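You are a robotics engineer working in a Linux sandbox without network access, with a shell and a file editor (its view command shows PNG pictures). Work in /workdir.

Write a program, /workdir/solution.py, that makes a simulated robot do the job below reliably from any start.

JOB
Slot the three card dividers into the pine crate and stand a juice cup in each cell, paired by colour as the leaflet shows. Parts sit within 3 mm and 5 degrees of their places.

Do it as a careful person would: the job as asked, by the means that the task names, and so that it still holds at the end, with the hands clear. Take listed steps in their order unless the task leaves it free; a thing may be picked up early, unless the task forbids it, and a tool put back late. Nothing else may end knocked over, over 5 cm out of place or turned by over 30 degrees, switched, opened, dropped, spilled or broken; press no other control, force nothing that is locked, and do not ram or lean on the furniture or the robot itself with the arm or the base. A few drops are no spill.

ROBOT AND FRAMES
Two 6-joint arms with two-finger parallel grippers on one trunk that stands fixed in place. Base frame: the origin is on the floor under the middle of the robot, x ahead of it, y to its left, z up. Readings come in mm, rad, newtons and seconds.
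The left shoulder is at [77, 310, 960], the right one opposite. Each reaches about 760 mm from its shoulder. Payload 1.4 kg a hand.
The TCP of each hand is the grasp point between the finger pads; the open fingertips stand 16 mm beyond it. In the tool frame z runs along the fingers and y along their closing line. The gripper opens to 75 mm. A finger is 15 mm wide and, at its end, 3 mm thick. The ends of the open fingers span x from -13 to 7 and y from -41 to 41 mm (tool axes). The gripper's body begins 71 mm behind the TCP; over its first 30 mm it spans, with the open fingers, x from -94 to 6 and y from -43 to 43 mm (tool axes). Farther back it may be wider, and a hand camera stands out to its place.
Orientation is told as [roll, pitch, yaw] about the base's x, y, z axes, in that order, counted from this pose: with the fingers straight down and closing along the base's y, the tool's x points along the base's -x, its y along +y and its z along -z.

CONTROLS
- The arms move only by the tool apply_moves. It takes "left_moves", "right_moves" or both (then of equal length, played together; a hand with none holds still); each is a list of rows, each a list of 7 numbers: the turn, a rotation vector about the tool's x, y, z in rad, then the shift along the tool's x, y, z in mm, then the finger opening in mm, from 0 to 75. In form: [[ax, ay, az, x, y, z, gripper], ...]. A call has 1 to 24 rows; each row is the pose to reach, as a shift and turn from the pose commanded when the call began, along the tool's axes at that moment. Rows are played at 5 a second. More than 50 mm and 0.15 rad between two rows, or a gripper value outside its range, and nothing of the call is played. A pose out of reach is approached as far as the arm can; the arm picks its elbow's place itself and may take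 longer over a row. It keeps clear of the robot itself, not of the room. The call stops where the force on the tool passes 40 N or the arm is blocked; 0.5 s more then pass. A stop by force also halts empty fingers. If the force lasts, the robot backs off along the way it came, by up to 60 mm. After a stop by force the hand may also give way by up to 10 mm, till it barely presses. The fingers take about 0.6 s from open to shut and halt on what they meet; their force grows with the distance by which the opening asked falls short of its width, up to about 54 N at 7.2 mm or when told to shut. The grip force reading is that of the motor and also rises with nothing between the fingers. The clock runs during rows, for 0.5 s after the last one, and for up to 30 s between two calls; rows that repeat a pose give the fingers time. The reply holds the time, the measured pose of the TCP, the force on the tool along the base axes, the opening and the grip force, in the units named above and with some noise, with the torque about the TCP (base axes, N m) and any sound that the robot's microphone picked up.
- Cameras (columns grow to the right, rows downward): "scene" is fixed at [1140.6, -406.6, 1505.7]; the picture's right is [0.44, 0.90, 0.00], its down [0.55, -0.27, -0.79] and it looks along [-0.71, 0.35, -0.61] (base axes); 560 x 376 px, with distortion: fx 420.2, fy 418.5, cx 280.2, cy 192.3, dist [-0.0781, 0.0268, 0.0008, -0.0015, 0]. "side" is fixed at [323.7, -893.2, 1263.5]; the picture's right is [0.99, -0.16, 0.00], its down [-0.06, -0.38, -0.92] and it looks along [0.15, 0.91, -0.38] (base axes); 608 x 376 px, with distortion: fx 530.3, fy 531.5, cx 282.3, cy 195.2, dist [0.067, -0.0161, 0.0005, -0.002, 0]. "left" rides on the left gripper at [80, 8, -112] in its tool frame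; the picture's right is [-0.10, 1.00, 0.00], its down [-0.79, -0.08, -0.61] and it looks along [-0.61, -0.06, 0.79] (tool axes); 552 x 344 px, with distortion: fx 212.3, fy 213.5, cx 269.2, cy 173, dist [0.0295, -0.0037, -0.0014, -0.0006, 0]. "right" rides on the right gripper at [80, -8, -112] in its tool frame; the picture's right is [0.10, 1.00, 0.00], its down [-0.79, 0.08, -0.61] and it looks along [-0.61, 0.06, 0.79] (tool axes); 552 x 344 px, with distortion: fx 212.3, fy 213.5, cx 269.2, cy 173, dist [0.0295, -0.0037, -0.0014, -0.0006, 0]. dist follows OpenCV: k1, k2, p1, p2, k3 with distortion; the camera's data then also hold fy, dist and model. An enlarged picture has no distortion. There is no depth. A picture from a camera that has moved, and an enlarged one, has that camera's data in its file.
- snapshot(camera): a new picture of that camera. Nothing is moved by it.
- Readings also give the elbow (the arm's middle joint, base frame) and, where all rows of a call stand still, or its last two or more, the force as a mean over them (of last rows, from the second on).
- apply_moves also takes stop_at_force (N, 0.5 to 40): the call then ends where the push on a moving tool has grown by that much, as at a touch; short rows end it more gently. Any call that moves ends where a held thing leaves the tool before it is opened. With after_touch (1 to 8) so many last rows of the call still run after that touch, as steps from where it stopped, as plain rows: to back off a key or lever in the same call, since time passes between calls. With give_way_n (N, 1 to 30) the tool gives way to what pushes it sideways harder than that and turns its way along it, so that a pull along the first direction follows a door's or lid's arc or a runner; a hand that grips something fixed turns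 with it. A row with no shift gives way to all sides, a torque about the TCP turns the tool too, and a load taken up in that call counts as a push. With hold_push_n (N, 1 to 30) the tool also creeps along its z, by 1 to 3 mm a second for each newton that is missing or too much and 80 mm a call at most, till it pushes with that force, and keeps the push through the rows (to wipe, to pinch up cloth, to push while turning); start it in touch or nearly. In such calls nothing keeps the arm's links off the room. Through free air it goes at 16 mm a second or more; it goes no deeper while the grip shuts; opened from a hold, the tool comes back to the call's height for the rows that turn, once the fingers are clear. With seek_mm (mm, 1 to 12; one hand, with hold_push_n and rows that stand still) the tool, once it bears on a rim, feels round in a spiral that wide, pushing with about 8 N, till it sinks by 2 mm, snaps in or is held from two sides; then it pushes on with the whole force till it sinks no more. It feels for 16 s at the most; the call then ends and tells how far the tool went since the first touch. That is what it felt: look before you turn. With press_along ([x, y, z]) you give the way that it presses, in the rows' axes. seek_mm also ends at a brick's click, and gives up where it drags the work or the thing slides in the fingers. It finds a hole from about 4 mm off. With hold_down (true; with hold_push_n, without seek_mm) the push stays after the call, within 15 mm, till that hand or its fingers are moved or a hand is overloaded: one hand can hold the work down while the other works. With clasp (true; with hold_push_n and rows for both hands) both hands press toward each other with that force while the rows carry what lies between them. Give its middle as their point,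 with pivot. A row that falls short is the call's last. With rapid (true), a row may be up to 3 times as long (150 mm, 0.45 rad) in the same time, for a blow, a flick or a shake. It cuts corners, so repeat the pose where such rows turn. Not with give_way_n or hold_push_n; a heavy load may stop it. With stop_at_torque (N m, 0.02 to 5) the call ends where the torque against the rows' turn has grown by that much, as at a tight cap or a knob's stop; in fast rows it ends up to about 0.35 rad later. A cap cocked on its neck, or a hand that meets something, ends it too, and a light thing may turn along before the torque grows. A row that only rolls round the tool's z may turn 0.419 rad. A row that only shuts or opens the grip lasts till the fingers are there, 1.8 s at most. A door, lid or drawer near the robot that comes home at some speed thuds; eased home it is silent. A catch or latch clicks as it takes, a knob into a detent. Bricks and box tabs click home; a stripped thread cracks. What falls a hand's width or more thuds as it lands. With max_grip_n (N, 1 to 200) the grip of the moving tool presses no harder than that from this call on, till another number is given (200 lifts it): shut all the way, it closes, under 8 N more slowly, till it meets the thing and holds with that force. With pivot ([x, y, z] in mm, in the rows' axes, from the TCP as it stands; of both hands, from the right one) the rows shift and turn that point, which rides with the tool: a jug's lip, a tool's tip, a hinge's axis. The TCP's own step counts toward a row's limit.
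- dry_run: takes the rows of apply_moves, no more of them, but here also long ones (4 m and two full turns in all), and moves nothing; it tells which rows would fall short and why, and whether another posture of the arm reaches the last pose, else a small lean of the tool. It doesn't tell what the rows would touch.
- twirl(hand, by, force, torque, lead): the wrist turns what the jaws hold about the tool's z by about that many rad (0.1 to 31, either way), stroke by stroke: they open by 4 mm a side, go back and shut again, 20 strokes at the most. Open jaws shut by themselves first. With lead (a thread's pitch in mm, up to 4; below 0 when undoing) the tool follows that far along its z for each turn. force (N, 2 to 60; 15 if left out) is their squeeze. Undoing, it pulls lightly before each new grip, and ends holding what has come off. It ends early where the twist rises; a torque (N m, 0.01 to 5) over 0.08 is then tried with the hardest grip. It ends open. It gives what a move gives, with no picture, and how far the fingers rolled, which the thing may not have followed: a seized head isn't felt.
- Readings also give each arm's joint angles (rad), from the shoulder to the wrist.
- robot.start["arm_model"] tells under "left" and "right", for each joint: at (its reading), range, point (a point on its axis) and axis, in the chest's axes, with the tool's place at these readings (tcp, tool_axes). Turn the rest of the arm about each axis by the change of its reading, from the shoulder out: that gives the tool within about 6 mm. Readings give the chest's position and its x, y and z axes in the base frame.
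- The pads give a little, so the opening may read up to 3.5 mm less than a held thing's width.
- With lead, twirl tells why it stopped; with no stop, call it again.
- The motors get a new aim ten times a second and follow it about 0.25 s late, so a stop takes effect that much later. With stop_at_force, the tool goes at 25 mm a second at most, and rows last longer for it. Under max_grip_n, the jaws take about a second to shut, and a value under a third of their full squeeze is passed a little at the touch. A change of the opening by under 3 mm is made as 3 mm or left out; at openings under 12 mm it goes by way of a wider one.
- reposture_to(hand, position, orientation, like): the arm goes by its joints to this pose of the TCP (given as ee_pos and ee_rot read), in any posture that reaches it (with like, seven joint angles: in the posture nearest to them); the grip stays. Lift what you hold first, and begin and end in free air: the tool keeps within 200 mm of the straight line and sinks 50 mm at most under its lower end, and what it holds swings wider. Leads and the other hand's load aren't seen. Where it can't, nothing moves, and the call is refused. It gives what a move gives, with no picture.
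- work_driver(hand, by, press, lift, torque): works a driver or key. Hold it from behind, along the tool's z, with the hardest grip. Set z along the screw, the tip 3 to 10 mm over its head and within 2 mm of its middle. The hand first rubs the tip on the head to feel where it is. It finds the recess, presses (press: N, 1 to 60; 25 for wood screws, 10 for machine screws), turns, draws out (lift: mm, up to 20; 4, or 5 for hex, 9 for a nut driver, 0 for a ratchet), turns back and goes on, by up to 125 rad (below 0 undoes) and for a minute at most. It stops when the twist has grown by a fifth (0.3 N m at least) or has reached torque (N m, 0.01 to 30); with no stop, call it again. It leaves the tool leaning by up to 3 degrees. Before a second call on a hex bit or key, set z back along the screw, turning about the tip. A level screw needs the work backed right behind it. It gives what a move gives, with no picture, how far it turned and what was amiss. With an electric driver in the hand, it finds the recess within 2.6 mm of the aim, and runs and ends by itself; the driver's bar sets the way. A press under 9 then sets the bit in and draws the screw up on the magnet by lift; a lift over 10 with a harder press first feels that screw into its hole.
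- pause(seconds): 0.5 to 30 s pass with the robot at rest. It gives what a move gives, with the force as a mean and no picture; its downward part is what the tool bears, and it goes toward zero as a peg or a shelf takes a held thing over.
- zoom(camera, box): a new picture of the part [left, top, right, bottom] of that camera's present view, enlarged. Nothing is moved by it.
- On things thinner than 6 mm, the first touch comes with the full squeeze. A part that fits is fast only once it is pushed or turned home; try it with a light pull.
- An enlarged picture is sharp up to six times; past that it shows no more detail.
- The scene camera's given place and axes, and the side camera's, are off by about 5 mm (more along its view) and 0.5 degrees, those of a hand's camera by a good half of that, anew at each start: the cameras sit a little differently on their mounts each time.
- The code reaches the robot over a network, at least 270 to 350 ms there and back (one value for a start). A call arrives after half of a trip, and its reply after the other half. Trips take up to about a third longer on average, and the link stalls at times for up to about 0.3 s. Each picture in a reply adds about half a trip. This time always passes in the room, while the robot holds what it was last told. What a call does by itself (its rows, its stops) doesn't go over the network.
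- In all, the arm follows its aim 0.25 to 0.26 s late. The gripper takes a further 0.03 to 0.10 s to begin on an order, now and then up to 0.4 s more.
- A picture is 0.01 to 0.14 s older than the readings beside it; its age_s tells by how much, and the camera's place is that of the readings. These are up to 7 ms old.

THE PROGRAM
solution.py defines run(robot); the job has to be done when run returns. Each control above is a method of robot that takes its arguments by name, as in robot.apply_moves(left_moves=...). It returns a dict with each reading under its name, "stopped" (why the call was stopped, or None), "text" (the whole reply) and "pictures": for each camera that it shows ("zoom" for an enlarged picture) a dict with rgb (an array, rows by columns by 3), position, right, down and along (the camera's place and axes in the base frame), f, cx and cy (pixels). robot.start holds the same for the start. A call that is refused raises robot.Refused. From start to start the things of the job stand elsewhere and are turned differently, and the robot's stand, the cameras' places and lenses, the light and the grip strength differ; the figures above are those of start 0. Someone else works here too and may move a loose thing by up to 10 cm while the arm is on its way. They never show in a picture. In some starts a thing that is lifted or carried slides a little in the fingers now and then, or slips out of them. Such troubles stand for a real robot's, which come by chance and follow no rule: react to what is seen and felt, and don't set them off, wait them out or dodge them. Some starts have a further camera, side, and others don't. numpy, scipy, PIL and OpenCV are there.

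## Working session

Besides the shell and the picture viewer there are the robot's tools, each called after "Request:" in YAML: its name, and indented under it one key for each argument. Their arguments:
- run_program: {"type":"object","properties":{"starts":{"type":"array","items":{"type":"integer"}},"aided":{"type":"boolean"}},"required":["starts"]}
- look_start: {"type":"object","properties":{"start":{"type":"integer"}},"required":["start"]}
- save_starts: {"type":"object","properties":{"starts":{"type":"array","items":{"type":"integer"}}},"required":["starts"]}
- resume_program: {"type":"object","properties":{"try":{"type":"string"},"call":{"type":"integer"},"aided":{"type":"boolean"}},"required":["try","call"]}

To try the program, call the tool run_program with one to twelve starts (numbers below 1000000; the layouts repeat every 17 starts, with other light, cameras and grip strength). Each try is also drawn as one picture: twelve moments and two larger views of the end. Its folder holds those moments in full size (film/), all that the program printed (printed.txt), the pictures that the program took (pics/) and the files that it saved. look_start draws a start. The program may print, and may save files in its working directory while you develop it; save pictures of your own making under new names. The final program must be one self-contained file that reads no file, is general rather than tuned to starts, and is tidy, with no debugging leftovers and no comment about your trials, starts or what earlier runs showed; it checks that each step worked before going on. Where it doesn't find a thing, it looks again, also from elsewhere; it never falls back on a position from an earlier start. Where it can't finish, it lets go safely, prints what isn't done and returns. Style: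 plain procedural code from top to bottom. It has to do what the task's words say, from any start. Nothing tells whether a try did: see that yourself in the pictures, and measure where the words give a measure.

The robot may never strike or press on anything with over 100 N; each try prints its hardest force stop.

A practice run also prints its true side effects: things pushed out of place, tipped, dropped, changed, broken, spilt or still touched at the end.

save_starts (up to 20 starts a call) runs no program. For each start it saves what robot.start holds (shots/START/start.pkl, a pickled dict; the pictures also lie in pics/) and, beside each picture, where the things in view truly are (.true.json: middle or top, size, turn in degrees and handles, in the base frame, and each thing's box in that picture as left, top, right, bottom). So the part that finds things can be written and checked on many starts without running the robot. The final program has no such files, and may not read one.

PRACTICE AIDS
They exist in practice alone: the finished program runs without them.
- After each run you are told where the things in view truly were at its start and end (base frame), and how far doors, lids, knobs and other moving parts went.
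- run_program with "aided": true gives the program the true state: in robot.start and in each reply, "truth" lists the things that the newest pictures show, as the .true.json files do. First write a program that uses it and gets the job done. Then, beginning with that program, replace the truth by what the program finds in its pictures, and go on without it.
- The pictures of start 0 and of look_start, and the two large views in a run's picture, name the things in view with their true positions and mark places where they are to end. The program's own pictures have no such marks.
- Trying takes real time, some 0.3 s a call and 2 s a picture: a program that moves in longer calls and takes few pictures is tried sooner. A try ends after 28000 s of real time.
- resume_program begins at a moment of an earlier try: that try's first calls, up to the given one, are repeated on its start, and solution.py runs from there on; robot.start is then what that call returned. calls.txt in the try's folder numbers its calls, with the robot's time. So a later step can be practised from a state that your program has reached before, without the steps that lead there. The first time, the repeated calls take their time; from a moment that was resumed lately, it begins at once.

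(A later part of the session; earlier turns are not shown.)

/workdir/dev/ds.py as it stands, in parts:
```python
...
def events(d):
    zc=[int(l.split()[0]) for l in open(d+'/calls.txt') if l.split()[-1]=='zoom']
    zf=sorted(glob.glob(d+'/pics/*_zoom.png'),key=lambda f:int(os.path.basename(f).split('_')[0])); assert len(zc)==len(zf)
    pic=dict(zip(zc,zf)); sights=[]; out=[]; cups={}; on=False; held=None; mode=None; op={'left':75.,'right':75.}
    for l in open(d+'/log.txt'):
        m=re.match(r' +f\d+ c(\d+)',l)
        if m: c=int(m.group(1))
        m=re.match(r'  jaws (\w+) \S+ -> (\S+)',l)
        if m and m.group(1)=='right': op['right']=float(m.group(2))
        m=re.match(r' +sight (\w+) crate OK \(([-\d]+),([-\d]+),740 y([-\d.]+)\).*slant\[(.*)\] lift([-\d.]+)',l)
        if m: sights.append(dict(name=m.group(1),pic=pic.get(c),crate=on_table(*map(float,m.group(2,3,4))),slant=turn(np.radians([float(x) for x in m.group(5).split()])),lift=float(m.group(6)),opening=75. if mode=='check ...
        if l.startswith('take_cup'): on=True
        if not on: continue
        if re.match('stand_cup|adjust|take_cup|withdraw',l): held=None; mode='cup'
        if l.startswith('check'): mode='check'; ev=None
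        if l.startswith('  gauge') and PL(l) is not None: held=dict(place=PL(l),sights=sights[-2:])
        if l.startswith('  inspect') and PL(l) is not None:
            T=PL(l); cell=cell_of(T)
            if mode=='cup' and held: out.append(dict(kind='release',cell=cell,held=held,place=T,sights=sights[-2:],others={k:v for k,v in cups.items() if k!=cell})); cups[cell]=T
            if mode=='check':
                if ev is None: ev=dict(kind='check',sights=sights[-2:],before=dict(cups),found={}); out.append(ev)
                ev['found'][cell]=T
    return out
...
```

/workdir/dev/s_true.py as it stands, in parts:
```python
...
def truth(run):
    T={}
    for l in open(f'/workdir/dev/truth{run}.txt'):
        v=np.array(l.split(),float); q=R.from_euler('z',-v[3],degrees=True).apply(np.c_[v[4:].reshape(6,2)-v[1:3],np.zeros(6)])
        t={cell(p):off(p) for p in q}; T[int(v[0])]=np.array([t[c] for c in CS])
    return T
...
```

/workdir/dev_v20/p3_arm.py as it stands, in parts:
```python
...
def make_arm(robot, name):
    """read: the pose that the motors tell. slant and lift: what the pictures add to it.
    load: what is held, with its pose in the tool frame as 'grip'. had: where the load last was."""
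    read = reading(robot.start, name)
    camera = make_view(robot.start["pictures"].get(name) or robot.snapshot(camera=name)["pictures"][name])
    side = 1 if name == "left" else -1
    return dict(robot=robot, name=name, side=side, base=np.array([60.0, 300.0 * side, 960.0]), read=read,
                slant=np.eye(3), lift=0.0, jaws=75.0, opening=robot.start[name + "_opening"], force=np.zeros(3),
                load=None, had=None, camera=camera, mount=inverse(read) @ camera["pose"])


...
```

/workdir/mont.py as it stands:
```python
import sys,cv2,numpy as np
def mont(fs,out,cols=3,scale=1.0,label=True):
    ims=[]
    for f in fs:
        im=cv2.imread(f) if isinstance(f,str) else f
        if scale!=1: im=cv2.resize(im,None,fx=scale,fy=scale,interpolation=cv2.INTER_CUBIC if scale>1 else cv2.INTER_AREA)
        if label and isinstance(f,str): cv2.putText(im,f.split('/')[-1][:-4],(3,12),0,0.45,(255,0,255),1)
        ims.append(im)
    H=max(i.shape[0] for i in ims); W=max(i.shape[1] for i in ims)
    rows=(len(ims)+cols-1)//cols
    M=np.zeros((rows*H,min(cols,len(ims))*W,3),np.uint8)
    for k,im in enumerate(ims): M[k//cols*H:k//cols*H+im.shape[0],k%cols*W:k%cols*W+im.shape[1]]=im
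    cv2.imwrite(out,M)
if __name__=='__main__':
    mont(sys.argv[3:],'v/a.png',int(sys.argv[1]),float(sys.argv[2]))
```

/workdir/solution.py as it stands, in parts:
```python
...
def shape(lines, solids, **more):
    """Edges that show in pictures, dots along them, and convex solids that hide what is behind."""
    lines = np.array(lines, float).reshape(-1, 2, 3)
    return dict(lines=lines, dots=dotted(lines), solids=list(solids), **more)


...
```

Request:
resume_program:
  try: "020_start113"
  call: 511
  aided: true

```text
start 113: the program ran to its end; ended at 859 s after 5 calls; force stops 0; side effects: none; picture: runs/021_start113/film.png
truly, at the start (base frame, mm): pine cup crate middle [573.0, -88.0, 766.0], turned -131.0 degrees; long divider middle [659.0, 264.0, 777.0], turned -102.0 degrees; short divider middle [542.0, 289.0, 777.0], turned -102.0 degrees; short divider middle [601.0, 277.0, 777.0], turned -102.0 degrees; juice cup middle [438.0, -453.0, 790.0], turned -111.0 degrees; juice cup middle [390.0, -339.0, 790.0], turned -111.0 degrees; juice cup middle [518.0, -484.0, 790.0], turned -111.0 degrees; juice cup middle [470.0, -371.0, 790.0], turned -111.0 degrees; juice cup middle [358.0, -421.0, 790.0], turned -111.0 degrees; juice cup middle [550.0, -402.0, 790.0], turned -111.0 degrees; cup board middle [454.0, -412.0, 743.0], turned -111.0 degrees
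truly, at the end (base frame, mm): pine cup crate middle [342.0, -13.0, 766.0], turned -90.0 degrees; long divider middle [342.0, -13.0, 777.0], turned 90.0 degrees; short divider middle [343.0, 22.0, 777.0], turned 0.0 degrees; short divider middle [343.0, -48.0, 777.0], turned 0.0 degrees; juice cup middle [307.0, 55.0, 790.0], turned -46.0 degrees; juice cup middle [376.0, 55.0, 790.0], turned -60.0 degrees; juice cup middle [796.0, -1017.0, 25.0], turned -128.0 degrees; juice cup middle [377.0, -13.0, 790.0], turned -57.0 degrees; juice cup middle [378.0, -82.0, 790.0], turned -45.0 degrees; juice cup middle [552.0, -402.0, 790.0], turned -107.0 degrees; cup board middle [454.0, -412.0, 743.0], turned -111.0 degrees; divider board middle [603.0, 300.0, 751.0], turned -102.0 degrees; vane wheel middle [497.0, -566.0, 506.0], turned 168.0 degrees
time: 857.0
left_ee_pos: [247.9, 225.2, 978.3]
left_ee_rot: [0.023, -0.494, -1.325]
left_wrist_force: [1.8, -0.5, 0.7]
left_moment: [0.04, -0.03, 0.06]
left_opening: 74.9
left_grip_force: 0.1
left_joint angles: [0.208, -0.438, 0.0, 2.176, 1.148, 1.141, -1.056]
left_elbow: [-29.9, 319.0, 1199.3]
right_ee_pos: [506.6, -467.1, 936.1]
right_ee_rot: [-0.014, -0.386, -0.346]
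right_wrist_force: [-1.3, 0.7, -1.7]
right_moment: [-0.02, 0.04, -0.04]
right_opening: 28.5
right_grip_force: 0.0
right_joint angles: [-0.354, 0.627, 0.0, 1.178, 0.951, 1.581, -0.009]
right_elbow: [223.9, -361.0, 1173.9]
right joints allow a turn about the tool's z of: [2.094, -2.094]
chest position: [-0.2, 0.1, 959.9]
chest axes: [[1.0, 0.0, 0.0], [0.0, 1.0, 0.0], [0.0, 0.0, 1.0]]
stopped in row 5 (right hand): the held thing left the tool; the commanded pose is now the measured one
None [('juice cup', [307.0, 55.0, 790.0], 0), ('juice cup', [376.0, 55.0, 790.0], 0), ('juice cup', [744.0, -625.0, 765.0], 88), ('juice cup', [377.0, -13.0, 790.0], 0), ('juice cup', [378.0, -82.0, 790.0], 0), ('juice cup', [552.0, -402.0, 790.0], 0)]
None [('juice cup', [307.0, 55.0, 790.0], 0), ('juice cup', [376.0, 55.0, 790.0], 0), ('juice cup', [771.0, -679.0, 764.0], 89), ('juice cup', [377.0, -13.0, 790.0], 0), ('juice cup', [378.0, -82.0, 790.0], 0), ('juice cup', [552.0, -402.0, 790.0], 0)]
None [('juice cup', [307.0, 55.0, 790.0], 0), ('juice cup', [376.0, 55.0, 790.0], 0), ('juice cup', [789.0, -720.0, 765.0], 88), ('juice cup', [377.0, -13.0, 790.0], 0), ('juice cup', [378.0, -82.0, 790.0], 0), ('juice cup', [552.0, -402.0, 790.0], 0)]
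None [('juice cup', [307.0, 55.0, 790.0], 0), ('juice cup', [376.0, 55.0, 790.0], 0), ('juice cup', [820.0, -796.0, 240.0], 94), ('juice cup', [377.0, -13.0, 790.0], 0), ('juice cup', [378.0, -82.0, 790.0], 0), ('juice cup', [552.0, -402.0, 790.0], 0)]
None [('juice cup', [307.0, 55.0, 790.0], 0), ('juice cup', [376.0, 55.0, 790.0], 0), ('juice cup', [831.0, -957.0, 29.0], 92), ('juice cup', [377.0, -13.0, 790.0], 0), ('juice cup', [378.0, -82.0, 790.0], 0), ('juice cup', [552.0, -402.0, 790.0], 0)]
```

```bash
cd /workdir && cp dev_v20/solution_final.py solution.py; ls runs | tail -3; ls runs/021*/pics
```

```text
020_start112
020_start113
021_start113
565_scene.json
565_scene.png
566_scene.json
566_scene.png
567_scene.json
567_scene.png
568_scene.json
568_scene.png
569_scene.json
569_scene.png
```

```bash
cd /workdir && cmp solution.py runs/020_start113/solution.py && echo same && python3 - <<'E'
import cv2,glob,numpy as np
from mont import mont
ims=[]
for s in range(102,114):
    f=sorted(glob.glob(f'runs/020_start{s}/film/*.png'))[-1]
    im=cv2.imread(f); h,w=im.shape[:2]
    im=cv2.resize(im,(480,int(480*h/w)),interpolation=cv2.INTER_AREA)
    cv2.putText(im,str(s),(4,18),0,0.6,(255,0,255),2); ims.append(im)
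mont(ims,'v/a.png',4)
E
```

```text
same
```

View /workdir/v/a.png

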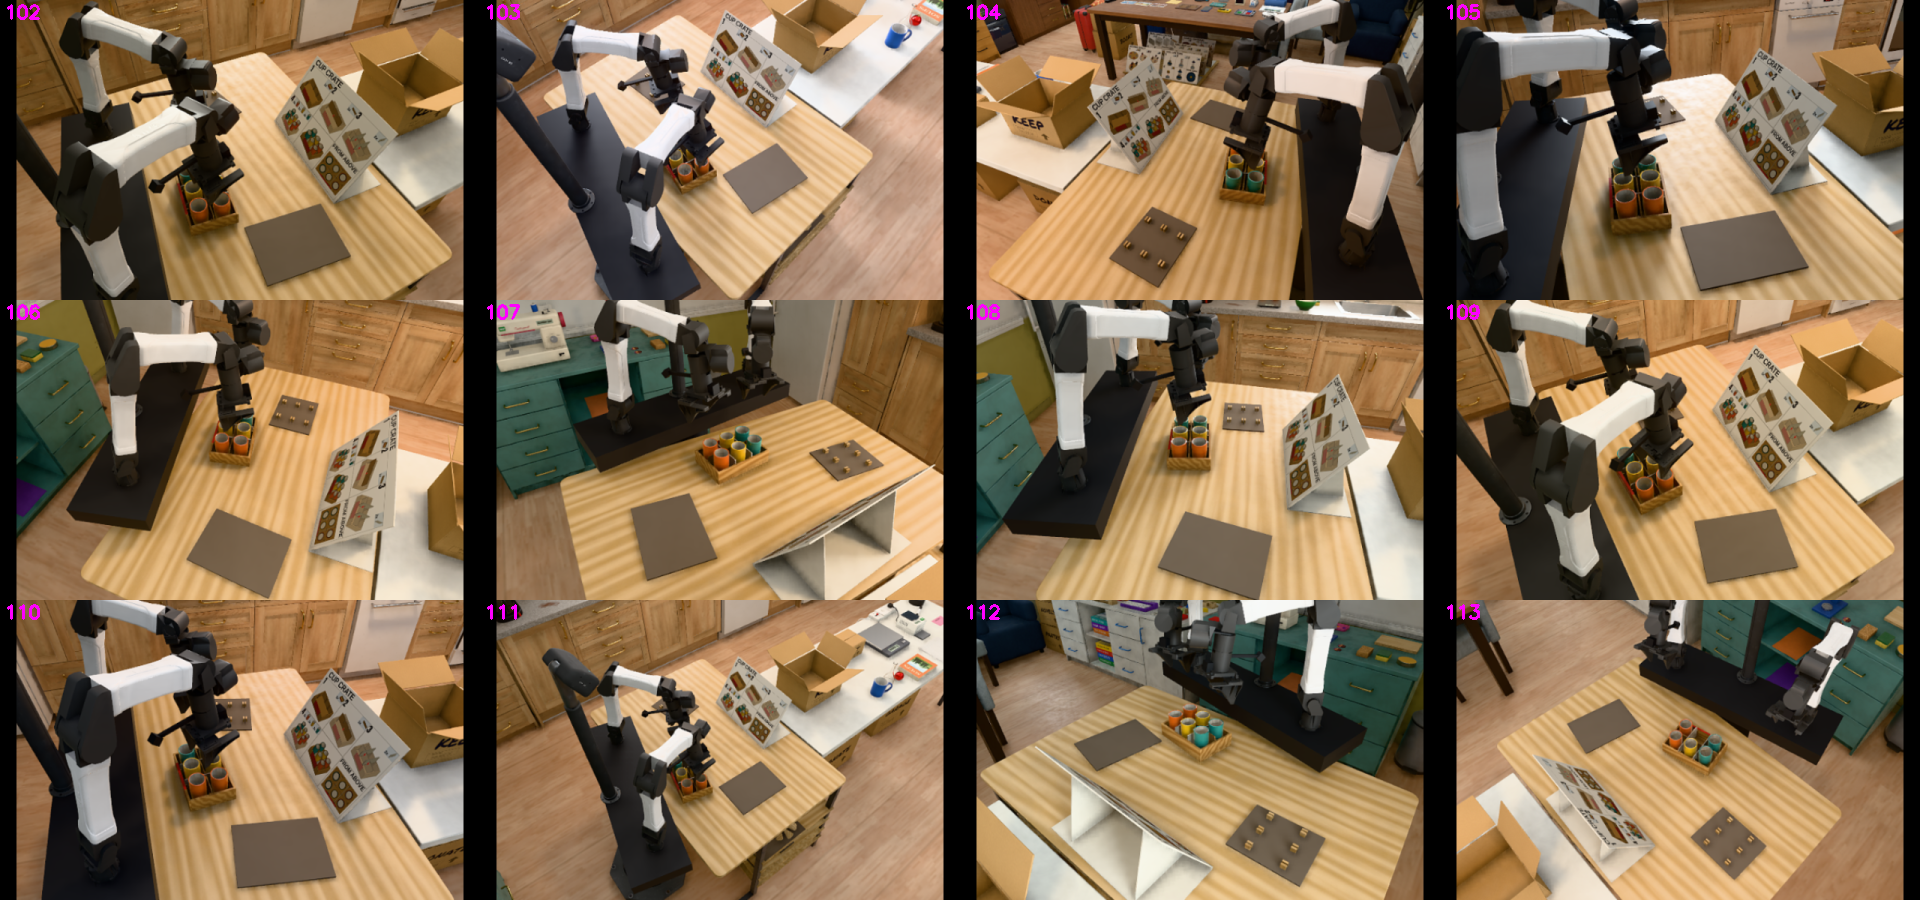

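Request:
run_program:
  starts: [114,115,116,117,118]

```text
start 114: the program ran to its end; ended at 1154 s after 724 calls; force stops 0; side effects: none; picture: runs/022_start114/film.png
truly, at the start (base frame, mm): pine cup crate middle [579.0, 40.0, 766.0], turned -102.0 degrees; long divider middle [622.0, 284.0, 777.0], turned -125.0 degrees; short divider middle [524.0, 352.0, 777.0], turned -125.0 degrees; short divider middle [573.0, 318.0, 777.0], turned -125.0 degrees; juice cup middle [449.0, -413.0, 790.0], turned -104.0 degrees; juice cup middle [386.0, -307.0, 790.0], turned -104.0 degrees; juice cup middle [532.0, -434.0, 790.0], turned -104.0 degrees; juice cup middle [470.0, -328.0, 790.0], turned -104.0 degrees; juice cup middle [365.0, -393.0, 790.0], turned -104.0 degrees; juice cup middle [553.0, -348.0, 790.0], turned -104.0 degrees; cup board middle [459.0, -371.0, 743.0], turned -104.0 degrees; divider board middle [573.0, 318.0, 751.0], turned -125.0 degrees
truly, at the end (base frame, mm): pine cup crate middle [343.0, 8.0, 766.0], turned -90.0 degrees; long divider middle [344.0, 8.0, 777.0], turned 90.0 degrees; short divider middle [344.0, 43.0, 777.0], turned -180.0 degrees; short divider middle [344.0, -27.0, 777.0], turned 180.0 degrees; juice cup middle [309.0, 77.0, 790.0], turned -42.0 degrees; juice cup middle [378.0, 77.0, 790.0], turned -60.0 degrees; juice cup middle [309.0, 7.0, 790.0], turned -41.0 degrees; juice cup middle [379.0, 7.0, 790.0], turned -54.0 degrees; juice cup middle [379.0, -61.0, 790.0], turned -40.0 degrees; juice cup middle [308.0, -61.0, 790.0], turned -51.0 degrees; cup board middle [459.0, -371.0, 743.0], turned -104.0 degrees; divider board middle [566.0, 314.0, 751.0], turned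 -126.0 degrees

start 115: the program ran to its end; ended at 1143 s after 671 calls; force stops 0; side effects: none; picture: runs/022_start115/film.png
truly, at the start (base frame, mm): pine cup crate middle [552.0, 188.0, 766.0], turned -86.0 degrees; long divider middle [516.0, 471.0, 777.0], turned -90.0 degrees; short divider middle [396.0, 471.0, 777.0], turned -90.0 degrees; short divider middle [456.0, 471.0, 777.0], turned -90.0 degrees; juice cup middle [553.0, -266.0, 790.0], turned -79.0 degrees; juice cup middle [452.0, -196.0, 790.0], turned -79.0 degrees; juice cup middle [638.0, -250.0, 790.0], turned -79.0 degrees; juice cup middle [537.0, -180.0, 790.0], turned -79.0 degrees; juice cup middle [469.0, -283.0, 790.0], turned -79.0 degrees; juice cup middle [621.0, -164.0, 790.0], turned -79.0 degrees; divider board middle [456.0, 471.0, 751.0], turned -90.0 degrees; cup board middle [545.0, -223.0, 743.0], turned -79.0 degrees
truly, at the end (base frame, mm): pine cup crate middle [362.0, 13.0, 766.0], turned -84.0 degrees; long divider middle [362.0, 13.0, 777.0], turned 96.0 degrees; short divider middle [359.0, 47.0, 777.0], turned -174.0 degrees; short divider middle [365.0, -22.0, 777.0], turned -174.0 degrees; juice cup middle [320.0, 78.0, 790.0], turned -31.0 degrees; juice cup middle [389.0, 85.0, 790.0], turned -48.0 degrees; juice cup middle [329.0, 10.0, 790.0], turned -26.0 degrees; juice cup middle [396.0, 16.0, 790.0], turned -40.0 degrees; juice cup middle [402.0, -52.0, 790.0], turned -28.0 degrees; juice cup middle [336.0, -59.0, 790.0], turned -44.0 degrees; cup board middle [545.0, -223.0, 743.0], turned -79.0 degrees; divider board middle [450.0, 471.0, 751.0], turned -90.0 degrees

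start 116: the program ran to its end; ended at 1042 s after 618 calls; force stops 0; side effects: none; picture: runs/022_start116/film.png
truly, at the start (base frame, mm): pine cup crate middle [532.0, -113.0, 766.0], turned -100.0 degrees; long divider middle [642.0, 283.0, 777.0], turned -99.0 degrees; short divider middle [523.0, 302.0, 777.0], turned -99.0 degrees; short divider middle [583.0, 292.0, 777.0], turned -99.0 degrees; juice cup middle [442.0, -439.0, 790.0], turned -103.0 degrees; juice cup middle [378.0, -333.0, 790.0], turned -103.0 degrees; juice cup middle [525.0, -458.0, 790.0], turned -103.0 degrees; juice cup middle [461.0, -353.0, 790.0], turned -103.0 degrees; juice cup middle [358.0, -419.0, 790.0], turned -103.0 degrees; juice cup middle [545.0, -372.0, 790.0], turned -103.0 degrees; cup board middle [451.0, -396.0, 743.0], turned -103.0 degrees
truly, at the end (base frame, mm): pine cup crate middle [349.0, 4.0, 766.0], turned -88.0 degrees; long divider middle [349.0, 4.0, 777.0], turned 92.0 degrees; short divider middle [348.0, 39.0, 777.0], turned -178.0 degrees; short divider middle [350.0, -30.0, 777.0], turned 2.0 degrees; juice cup middle [312.0, 73.0, 790.0], turned -36.0 degrees; juice cup middle [382.0, 73.0, 790.0], turned -53.0 degrees; juice cup middle [315.0, 5.0, 790.0], turned -33.0 degrees; juice cup middle [383.0, 6.0, 790.0], turned -37.0 degrees; juice cup middle [386.0, -63.0, 790.0], turned -36.0 degrees; juice cup middle [317.0, -65.0, 790.0], turned -55.0 degrees; divider board middle [574.0, 295.0, 751.0], turned -99.0 degrees; cup board middle [451.0, -396.0, 743.0], turned -103.0 degrees

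start 117: the program ran to its end; ended at 1087 s after 698 calls; force stops 0; side effects: none; picture: runs/022_start117/film.png
truly, at the start (base frame, mm): pine cup crate middle [568.0, 177.0, 766.0], turned -89.0 degrees; long divider middle [547.0, 477.0, 777.0], turned -76.0 degrees; short divider middle [430.0, 449.0, 777.0], turned -76.0 degrees; short divider middle [489.0, 463.0, 777.0], turned -76.0 degrees; juice cup middle [527.0, -290.0, 790.0], turned -103.0 degrees; juice cup middle [464.0, -184.0, 790.0], turned -103.0 degrees; juice cup middle [611.0, -310.0, 790.0], turned -103.0 degrees; juice cup middle [548.0, -204.0, 790.0], turned -103.0 degrees; juice cup middle [443.0, -270.0, 790.0], turned -103.0 degrees; juice cup middle [631.0, -224.0, 790.0], turned -103.0 degrees; divider board middle [489.0, 463.0, 751.0], turned -76.0 degrees; cup board middle [537.0, -247.0, 743.0], turned -103.0 degrees
truly, at the end (base frame, mm): pine cup crate middle [339.0, -6.0, 766.0], turned -90.0 degrees; long divider middle [339.0, -6.0, 777.0], turned 90.0 degrees; short divider middle [339.0, 28.0, 777.0], turned 0.0 degrees; short divider middle [338.0, -40.0, 777.0], turned 0.0 degrees; juice cup middle [305.0, 63.0, 790.0], turned -61.0 degrees; juice cup middle [374.0, 62.0, 790.0], turned -75.0 degrees; juice cup middle [305.0, -6.0, 790.0], turned -58.0 degrees; juice cup middle [374.0, -7.0, 790.0], turned -71.0 degrees; juice cup middle [374.0, -76.0, 790.0], turned -64.0 degrees; juice cup middle [305.0, -74.0, 790.0], turned -64.0 degrees; cup board middle [537.0, -247.0, 743.0], turned -103.0 degrees; divider board middle [474.0, 464.0, 751.0], turned -75.0 degrees

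start 118: the program ran to its end; ended at 1059 s after 616 calls; force stops 0; side effects: none; picture: runs/022_start118/film.png
truly, at the start (base frame, mm): pine cup crate middle [561.0, -102.0, 766.0], turned -75.0 degrees; long divider middle [670.0, 279.0, 777.0], turned -81.0 degrees; short divider middle [551.0, 260.0, 777.0], turned -81.0 degrees; short divider middle [610.0, 269.0, 777.0], turned -81.0 degrees; juice cup middle [449.0, -448.0, 790.0], turned -104.0 degrees; juice cup middle [388.0, -341.0, 790.0], turned -104.0 degrees; juice cup middle [532.0, -469.0, 790.0], turned -104.0 degrees; juice cup middle [471.0, -363.0, 790.0], turned -104.0 degrees; juice cup middle [366.0, -427.0, 790.0], turned -104.0 degrees; juice cup middle [554.0, -384.0, 790.0], turned -104.0 degrees; cup board middle [460.0, -405.0, 743.0], turned -104.0 degrees
truly, at the end (base frame, mm): pine cup crate middle [361.0, -15.0, 766.0], turned -88.0 degrees; long divider middle [361.0, -15.0, 777.0], turned -88.0 degrees; short divider middle [360.0, 19.0, 777.0], turned 2.0 degrees; short divider middle [362.0, -49.0, 777.0], turned 2.0 degrees; juice cup middle [325.0, 52.0, 790.0], turned -37.0 degrees; juice cup middle [392.0, 55.0, 790.0], turned -112.0 degrees; juice cup middle [326.0, -16.0, 790.0], turned -38.0 degrees; juice cup middle [396.0, -15.0, 790.0], turned -51.0 degrees; juice cup middle [397.0, -82.0, 790.0], turned -40.0 degrees; juice cup middle [329.0, -84.0, 790.0], turned -50.0 degrees; cup board middle [460.0, -405.0, 743.0], turned -104.0 degrees; divider board middle [600.0, 286.0, 751.0], turned -80.0 degrees
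```

```bash
cd /workdir && cat > dev/truth022.txt <<E
114 343 8 -90 309 77 378 77 309 7 379 7 379 -61 308 -61
115 362 13 -84 320 78 389 85 329 10 396 16 402 -52 336 -59
116 349 4 -88 312 73 382 73 315 5 383 6 386 -63 317 -65
117 339 -6 -90 305 63 374 62 305 -6 374 -7 374 -76 305 -74
118 361 -15 -88 325 52 392 55 326 -16 396 -15 397 -82 329 -84
E
(cd dev && python3 -c "
from s_true import *
for s,t in truth('022').items(): print(s,np.hypot(*t.T))
"); python3 - <<'E'
import cv2,glob,json,numpy as np
from mont import mont
ims=[]
for d in sorted(glob.glob('runs/02[02]_start*')):
    s=d[-3:]
    fs=sorted(glob.glob(d+'/pics/*.png'))
    im=cv2.imread(fs[-1]); h,w=im.shape[:2]
    im=cv2.resize(im,(320,int(320*h/w)),interpolation=cv2.INTER_AREA)
    cv2.putText(im,s,(4,18),0,0.6,(255,0,255),2); ims.append(im)
    calls=[l.split() for l in open(d+'/calls.txt')]
    print(s,'printed',repr(open(d+'/printed.txt').read().strip()),'snapshots',[(c[0],round(float(c[1]))) for c in calls if c[3]=='snapshot'])
mont(ims,'v/a.png',5)
E
```

```text
114 [ 0.5  0.5  1.1  1.8  0.5  1.5]
115 [ 0.5  0.2  1.4  0.7  1.1  1.5]
116 [ 1.3  1.5  2.3  0.9  1.2  0.8]
117 [ 0.5  1.1  0.5  1.1  1.1  1.1]
118 [ 1.2  1.1  0.6  1.3  1.2  1.2]
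102 printed '' snapshots [('5', 10), ('7', 12), ('9', 16), ('217', 366)]
103 printed '' snapshots [('5', 9), ('7', 12), ('9', 15), ('207', 350)]
104 printed '' snapshots [('5', 9), ('7', 12), ('9', 15), ('20', 41), ('44', 87), ('323', 518), ('634', 989), ('638', 996)]
105 printed '' snapshots [('5', 9), ('7', 12), ('9', 15), ('226', 374)]
106 printed '' snapshots [('5', 11), ('7', 14), ('9', 17), ('38', 73), ('279', 473), ('415', 696)]
107 printed '' snapshots [('5', 11), ('7', 14), ('9', 17), ('255', 448), ('509', 866), ('513', 874)]
108 printed '' snapshots [('5', 10), ('7', 13), ('9', 16), ('37', 72), ('274', 458)]
109 printed '' snapshots [('5', 11), ('7', 14), ('9', 18), ('34', 71), ('263', 474), ('543', 941), ('547', 948)]
110 printed '' snapshots [('5', 10), ('7', 13), ('9', 16), ('255', 436), ('589', 956), ('593', 964)]
111 printed '' snapshots [('5', 9), ('7', 12), ('9', 15), ('207', 342), ('528', 824), ('532', 831), ('554', 874), ('558', 881), ('562', 888), ('566', 897), ('570', 904)]
112 printed '' snapshots [('5', 9), ('7', 12), ('9', 15), ('20', 42), ('253', 422)]
113 printed 'Not done: no further cup could be taken. Not in the crate: yellow cup.' snapshots [('5', 11), ('7', 14), ('9', 17), ('36', 72), ('267', 466), ('516', 867), ('571', 956), ('575', 964), ('579', 972), ('583', 980), ('587', 988), ('591', 997), ('595', 1005), ('599', 1013)]
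114 printed '' snapshots [('5', 9), ('7', 12), ('9', 15), ('264', 439), ('620', 986)]
115 printed '' snapshots [('5', 10), ('7', 13), ('9', 16), ('233', 409), ('255', 449)]
116 printed '' snapshots [('5', 10), ('7', 13), ('9', 16), ('34', 67), ('260', 460), ('436', 749)]
117 printed '' snapshots [('5', 9), ('7', 12), ('9', 15), ('271', 453)]
118 printed '' snapshots [('5', 12), ('7', 15), ('9', 18), ('37', 72), ('260', 458), ('272', 483), ('537', 931)]
```

View /workdir/v/a.png

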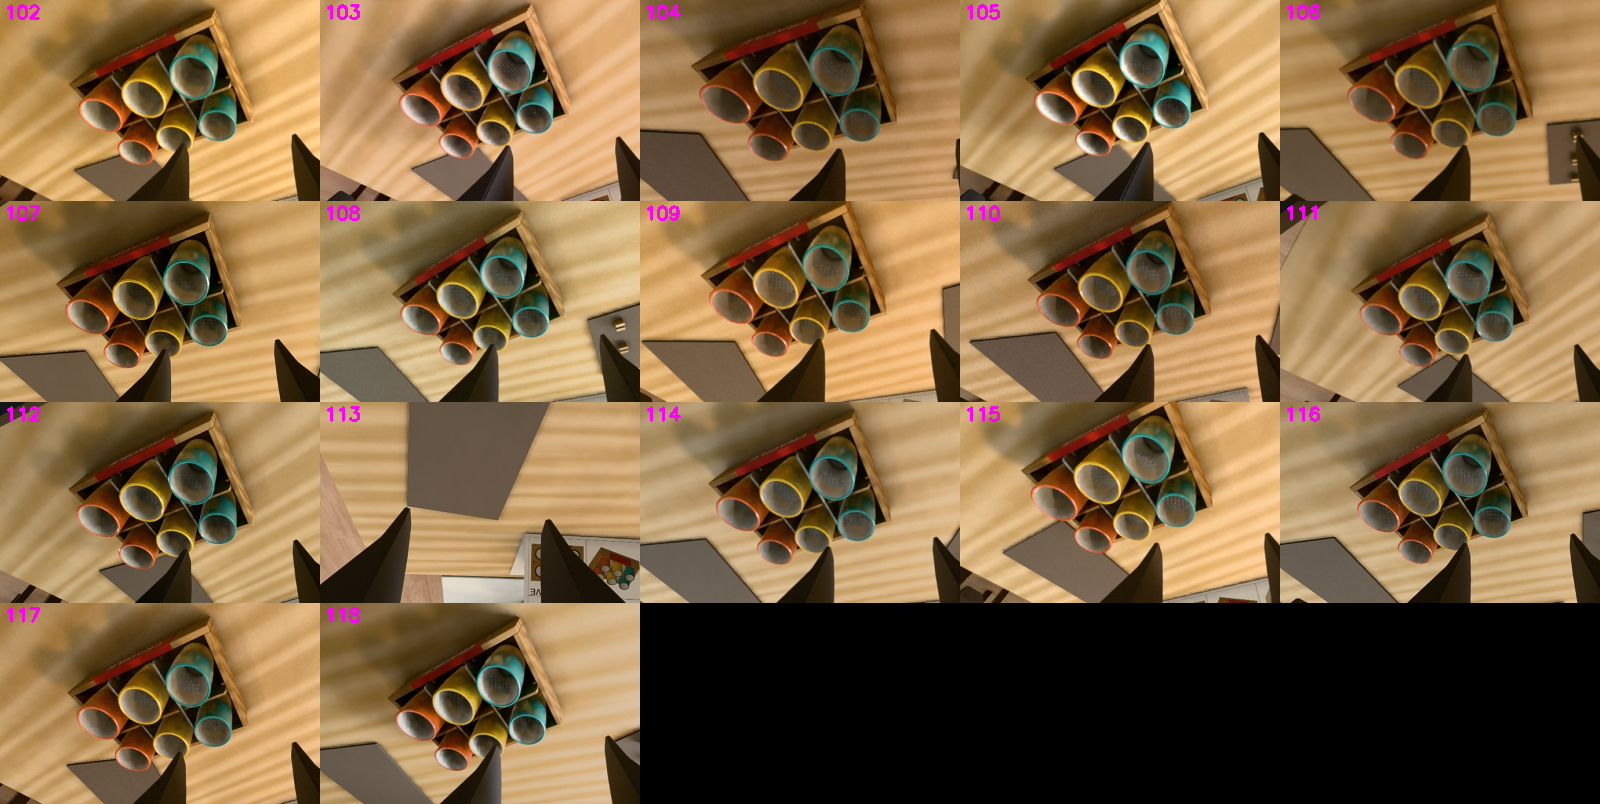

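```bash
cd /workdir && python3 - <<'E'
import glob,os,cv2
from mont import mont
ims=[]
for s,c in ((104,634),(106,415),(107,509),(109,543),(110,589),(111,528),(111,554),(114,620),(115,255),(116,436),(118,272),(118,537)):
    d=glob.glob(f'runs/02[02]_start{s}')[0]
    calls=[l.split() for l in open(d+'/calls.txt')]
    print(s,c,' '.join((f"{float(calls[i][1])-float(calls[i-1][1]):.1f}" if calls[i][3]=='apply_moves' else calls[i][3][0].upper()) for i in range(c-22,c)))
    pics=[int(k[0]) for k in calls if k[3] in('zoom','snapshot')]
    fs=sorted(f for f in os.listdir(d+'/pics') if f.endswith('png') and not f.startswith('000'))
    i=pics.index(c)
    for f in (fs[i-1],fs[i+1]):
        im=cv2.resize(cv2.imread(d+'/pics/'+f),(300,187),interpolation=cv2.INTER_AREA); cv2.putText(im,f'{s} {f[:3]}',(4,18),0,0.55,(255,0,255),2); ims.append(im)
mont(ims,'v/a.png',6)
E
cmp solution.py runs/022_start118/solution.py && echo "solution.py is the tried one"; grep -n -E "open\(|pickle|truth|imwrite" solution.py
```

```text
104 634 1.6 1.6 1.6 1.6 1.6 1.3 1.3 Z Z 1.9 1.2 1.2 1.2 Z Z 2.3 2.4 Z Z 5.0 1.4 S
106 415 1.2 1.2 1.2 1.3 1.2 Z Z 2.4 2.5 Z Z 5.4 1.4 Z 2.9 1.2 Z 2.4 3.1 3.8 1.4 S
107 509 Z Z 2.0 1.2 1.3 1.2 1.3 1.2 Z Z 2.1 1.2 1.3 Z Z 2.4 2.4 Z Z 5.1 1.4 S
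109 543 3.1 1.3 1.7 1.7 1.8 1.7 1.8 1.7 1.7 1.6 1.6 1.3 1.3 Z Z 2.2 2.5 Z Z 5.2 1.5 S
110 589 1.7 1.6 1.7 1.7 1.6 1.5 1.2 Z Z 2.0 1.2 1.3 1.2 Z Z 2.4 2.5 Z Z 5.3 1.5 S
111 528 1.6 1.6 1.6 1.4 1.2 Z Z 2.0 1.2 1.1 Z Z 2.1 Z Z 2.4 2.4 Z Z 5.2 1.4 S
111 554 Z 6.4 1.5 Z 2.8 1.2 Z 1.8 1.2 1.4 1.4 1.5 1.4 1.1 Z 3.4 3.1 2.2 3.0 5.0 1.4 S
114 620 1.3 1.3 1.2 1.3 Z Z 2.0 1.2 1.3 1.2 1.3 1.3 1.2 Z Z 2.4 2.4 Z Z 5.2 1.4 S
115 255 Z 4.6 1.6 Z 2.8 1.4 Z 2.0 1.5 1.5 1.5 1.5 1.6 Z 2.0 2.8 2.9 2.0 3.1 3.4 1.6 S
116 436 1.4 1.2 1.3 1.3 Z Z 2.4 2.5 Z Z 6.4 1.4 Z 3.1 1.2 1.3 Z 2.4 3.1 3.9 1.5 S
118 272 Z 3.1 3.5 1.7 3.5 Z 2.2 1.1 5.1 S Z 5.2 1.5 Z 2.9 1.4 Z 2.5 3.1 3.9 1.4 S
118 537 1.6 1.8 1.6 1.8 1.8 1.7 1.9 1.5 1.3 1.3 1.3 1.3 1.3 Z Z 2.4 2.5 Z Z 5.3 1.5 S
solution.py is the tried one
```

View /workdir/v/a.png

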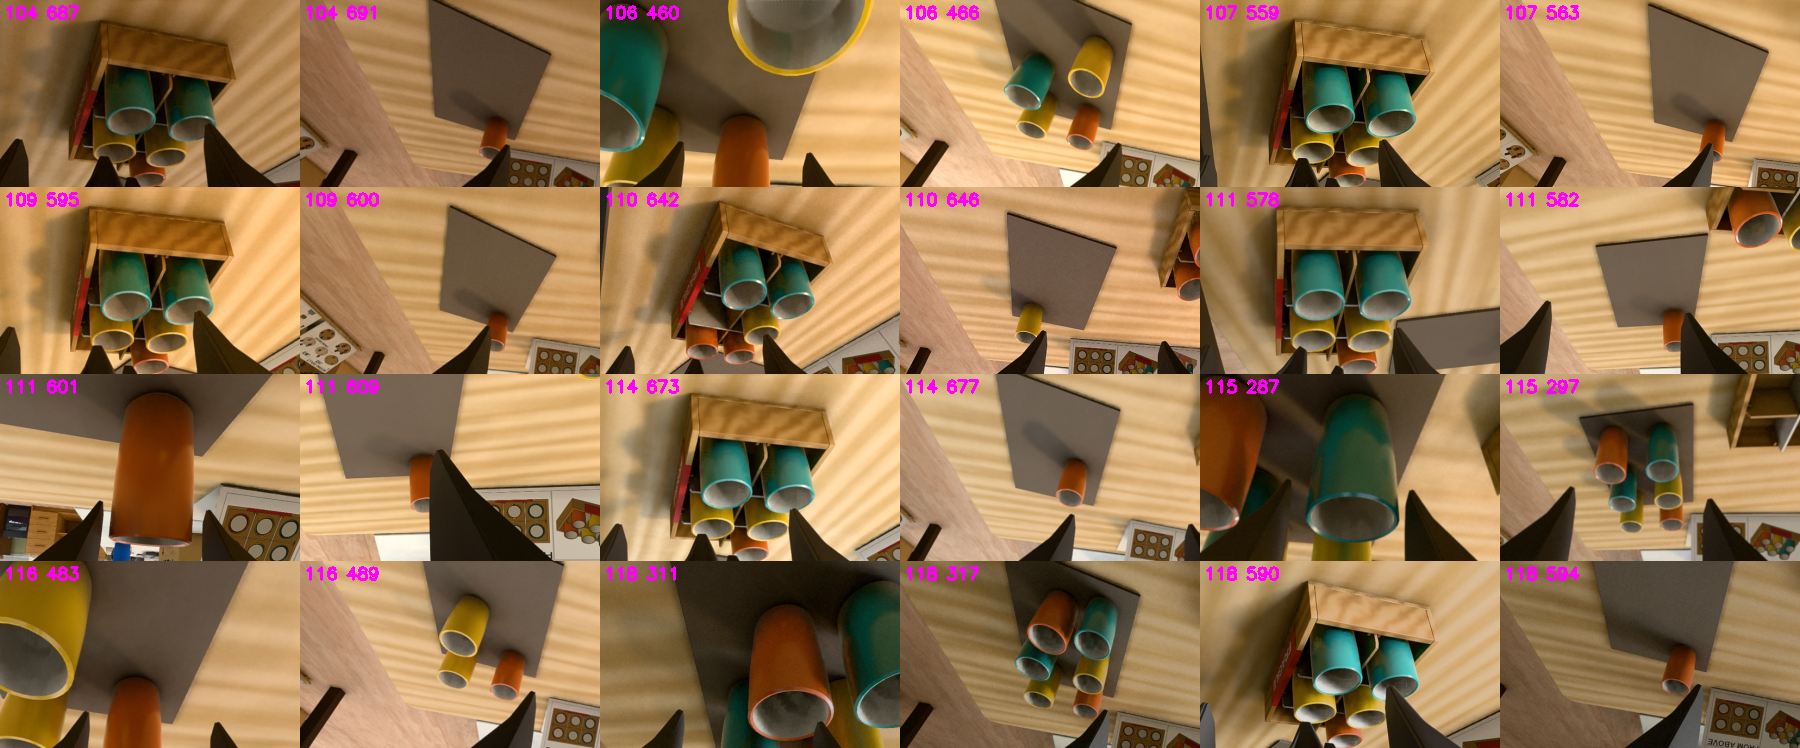

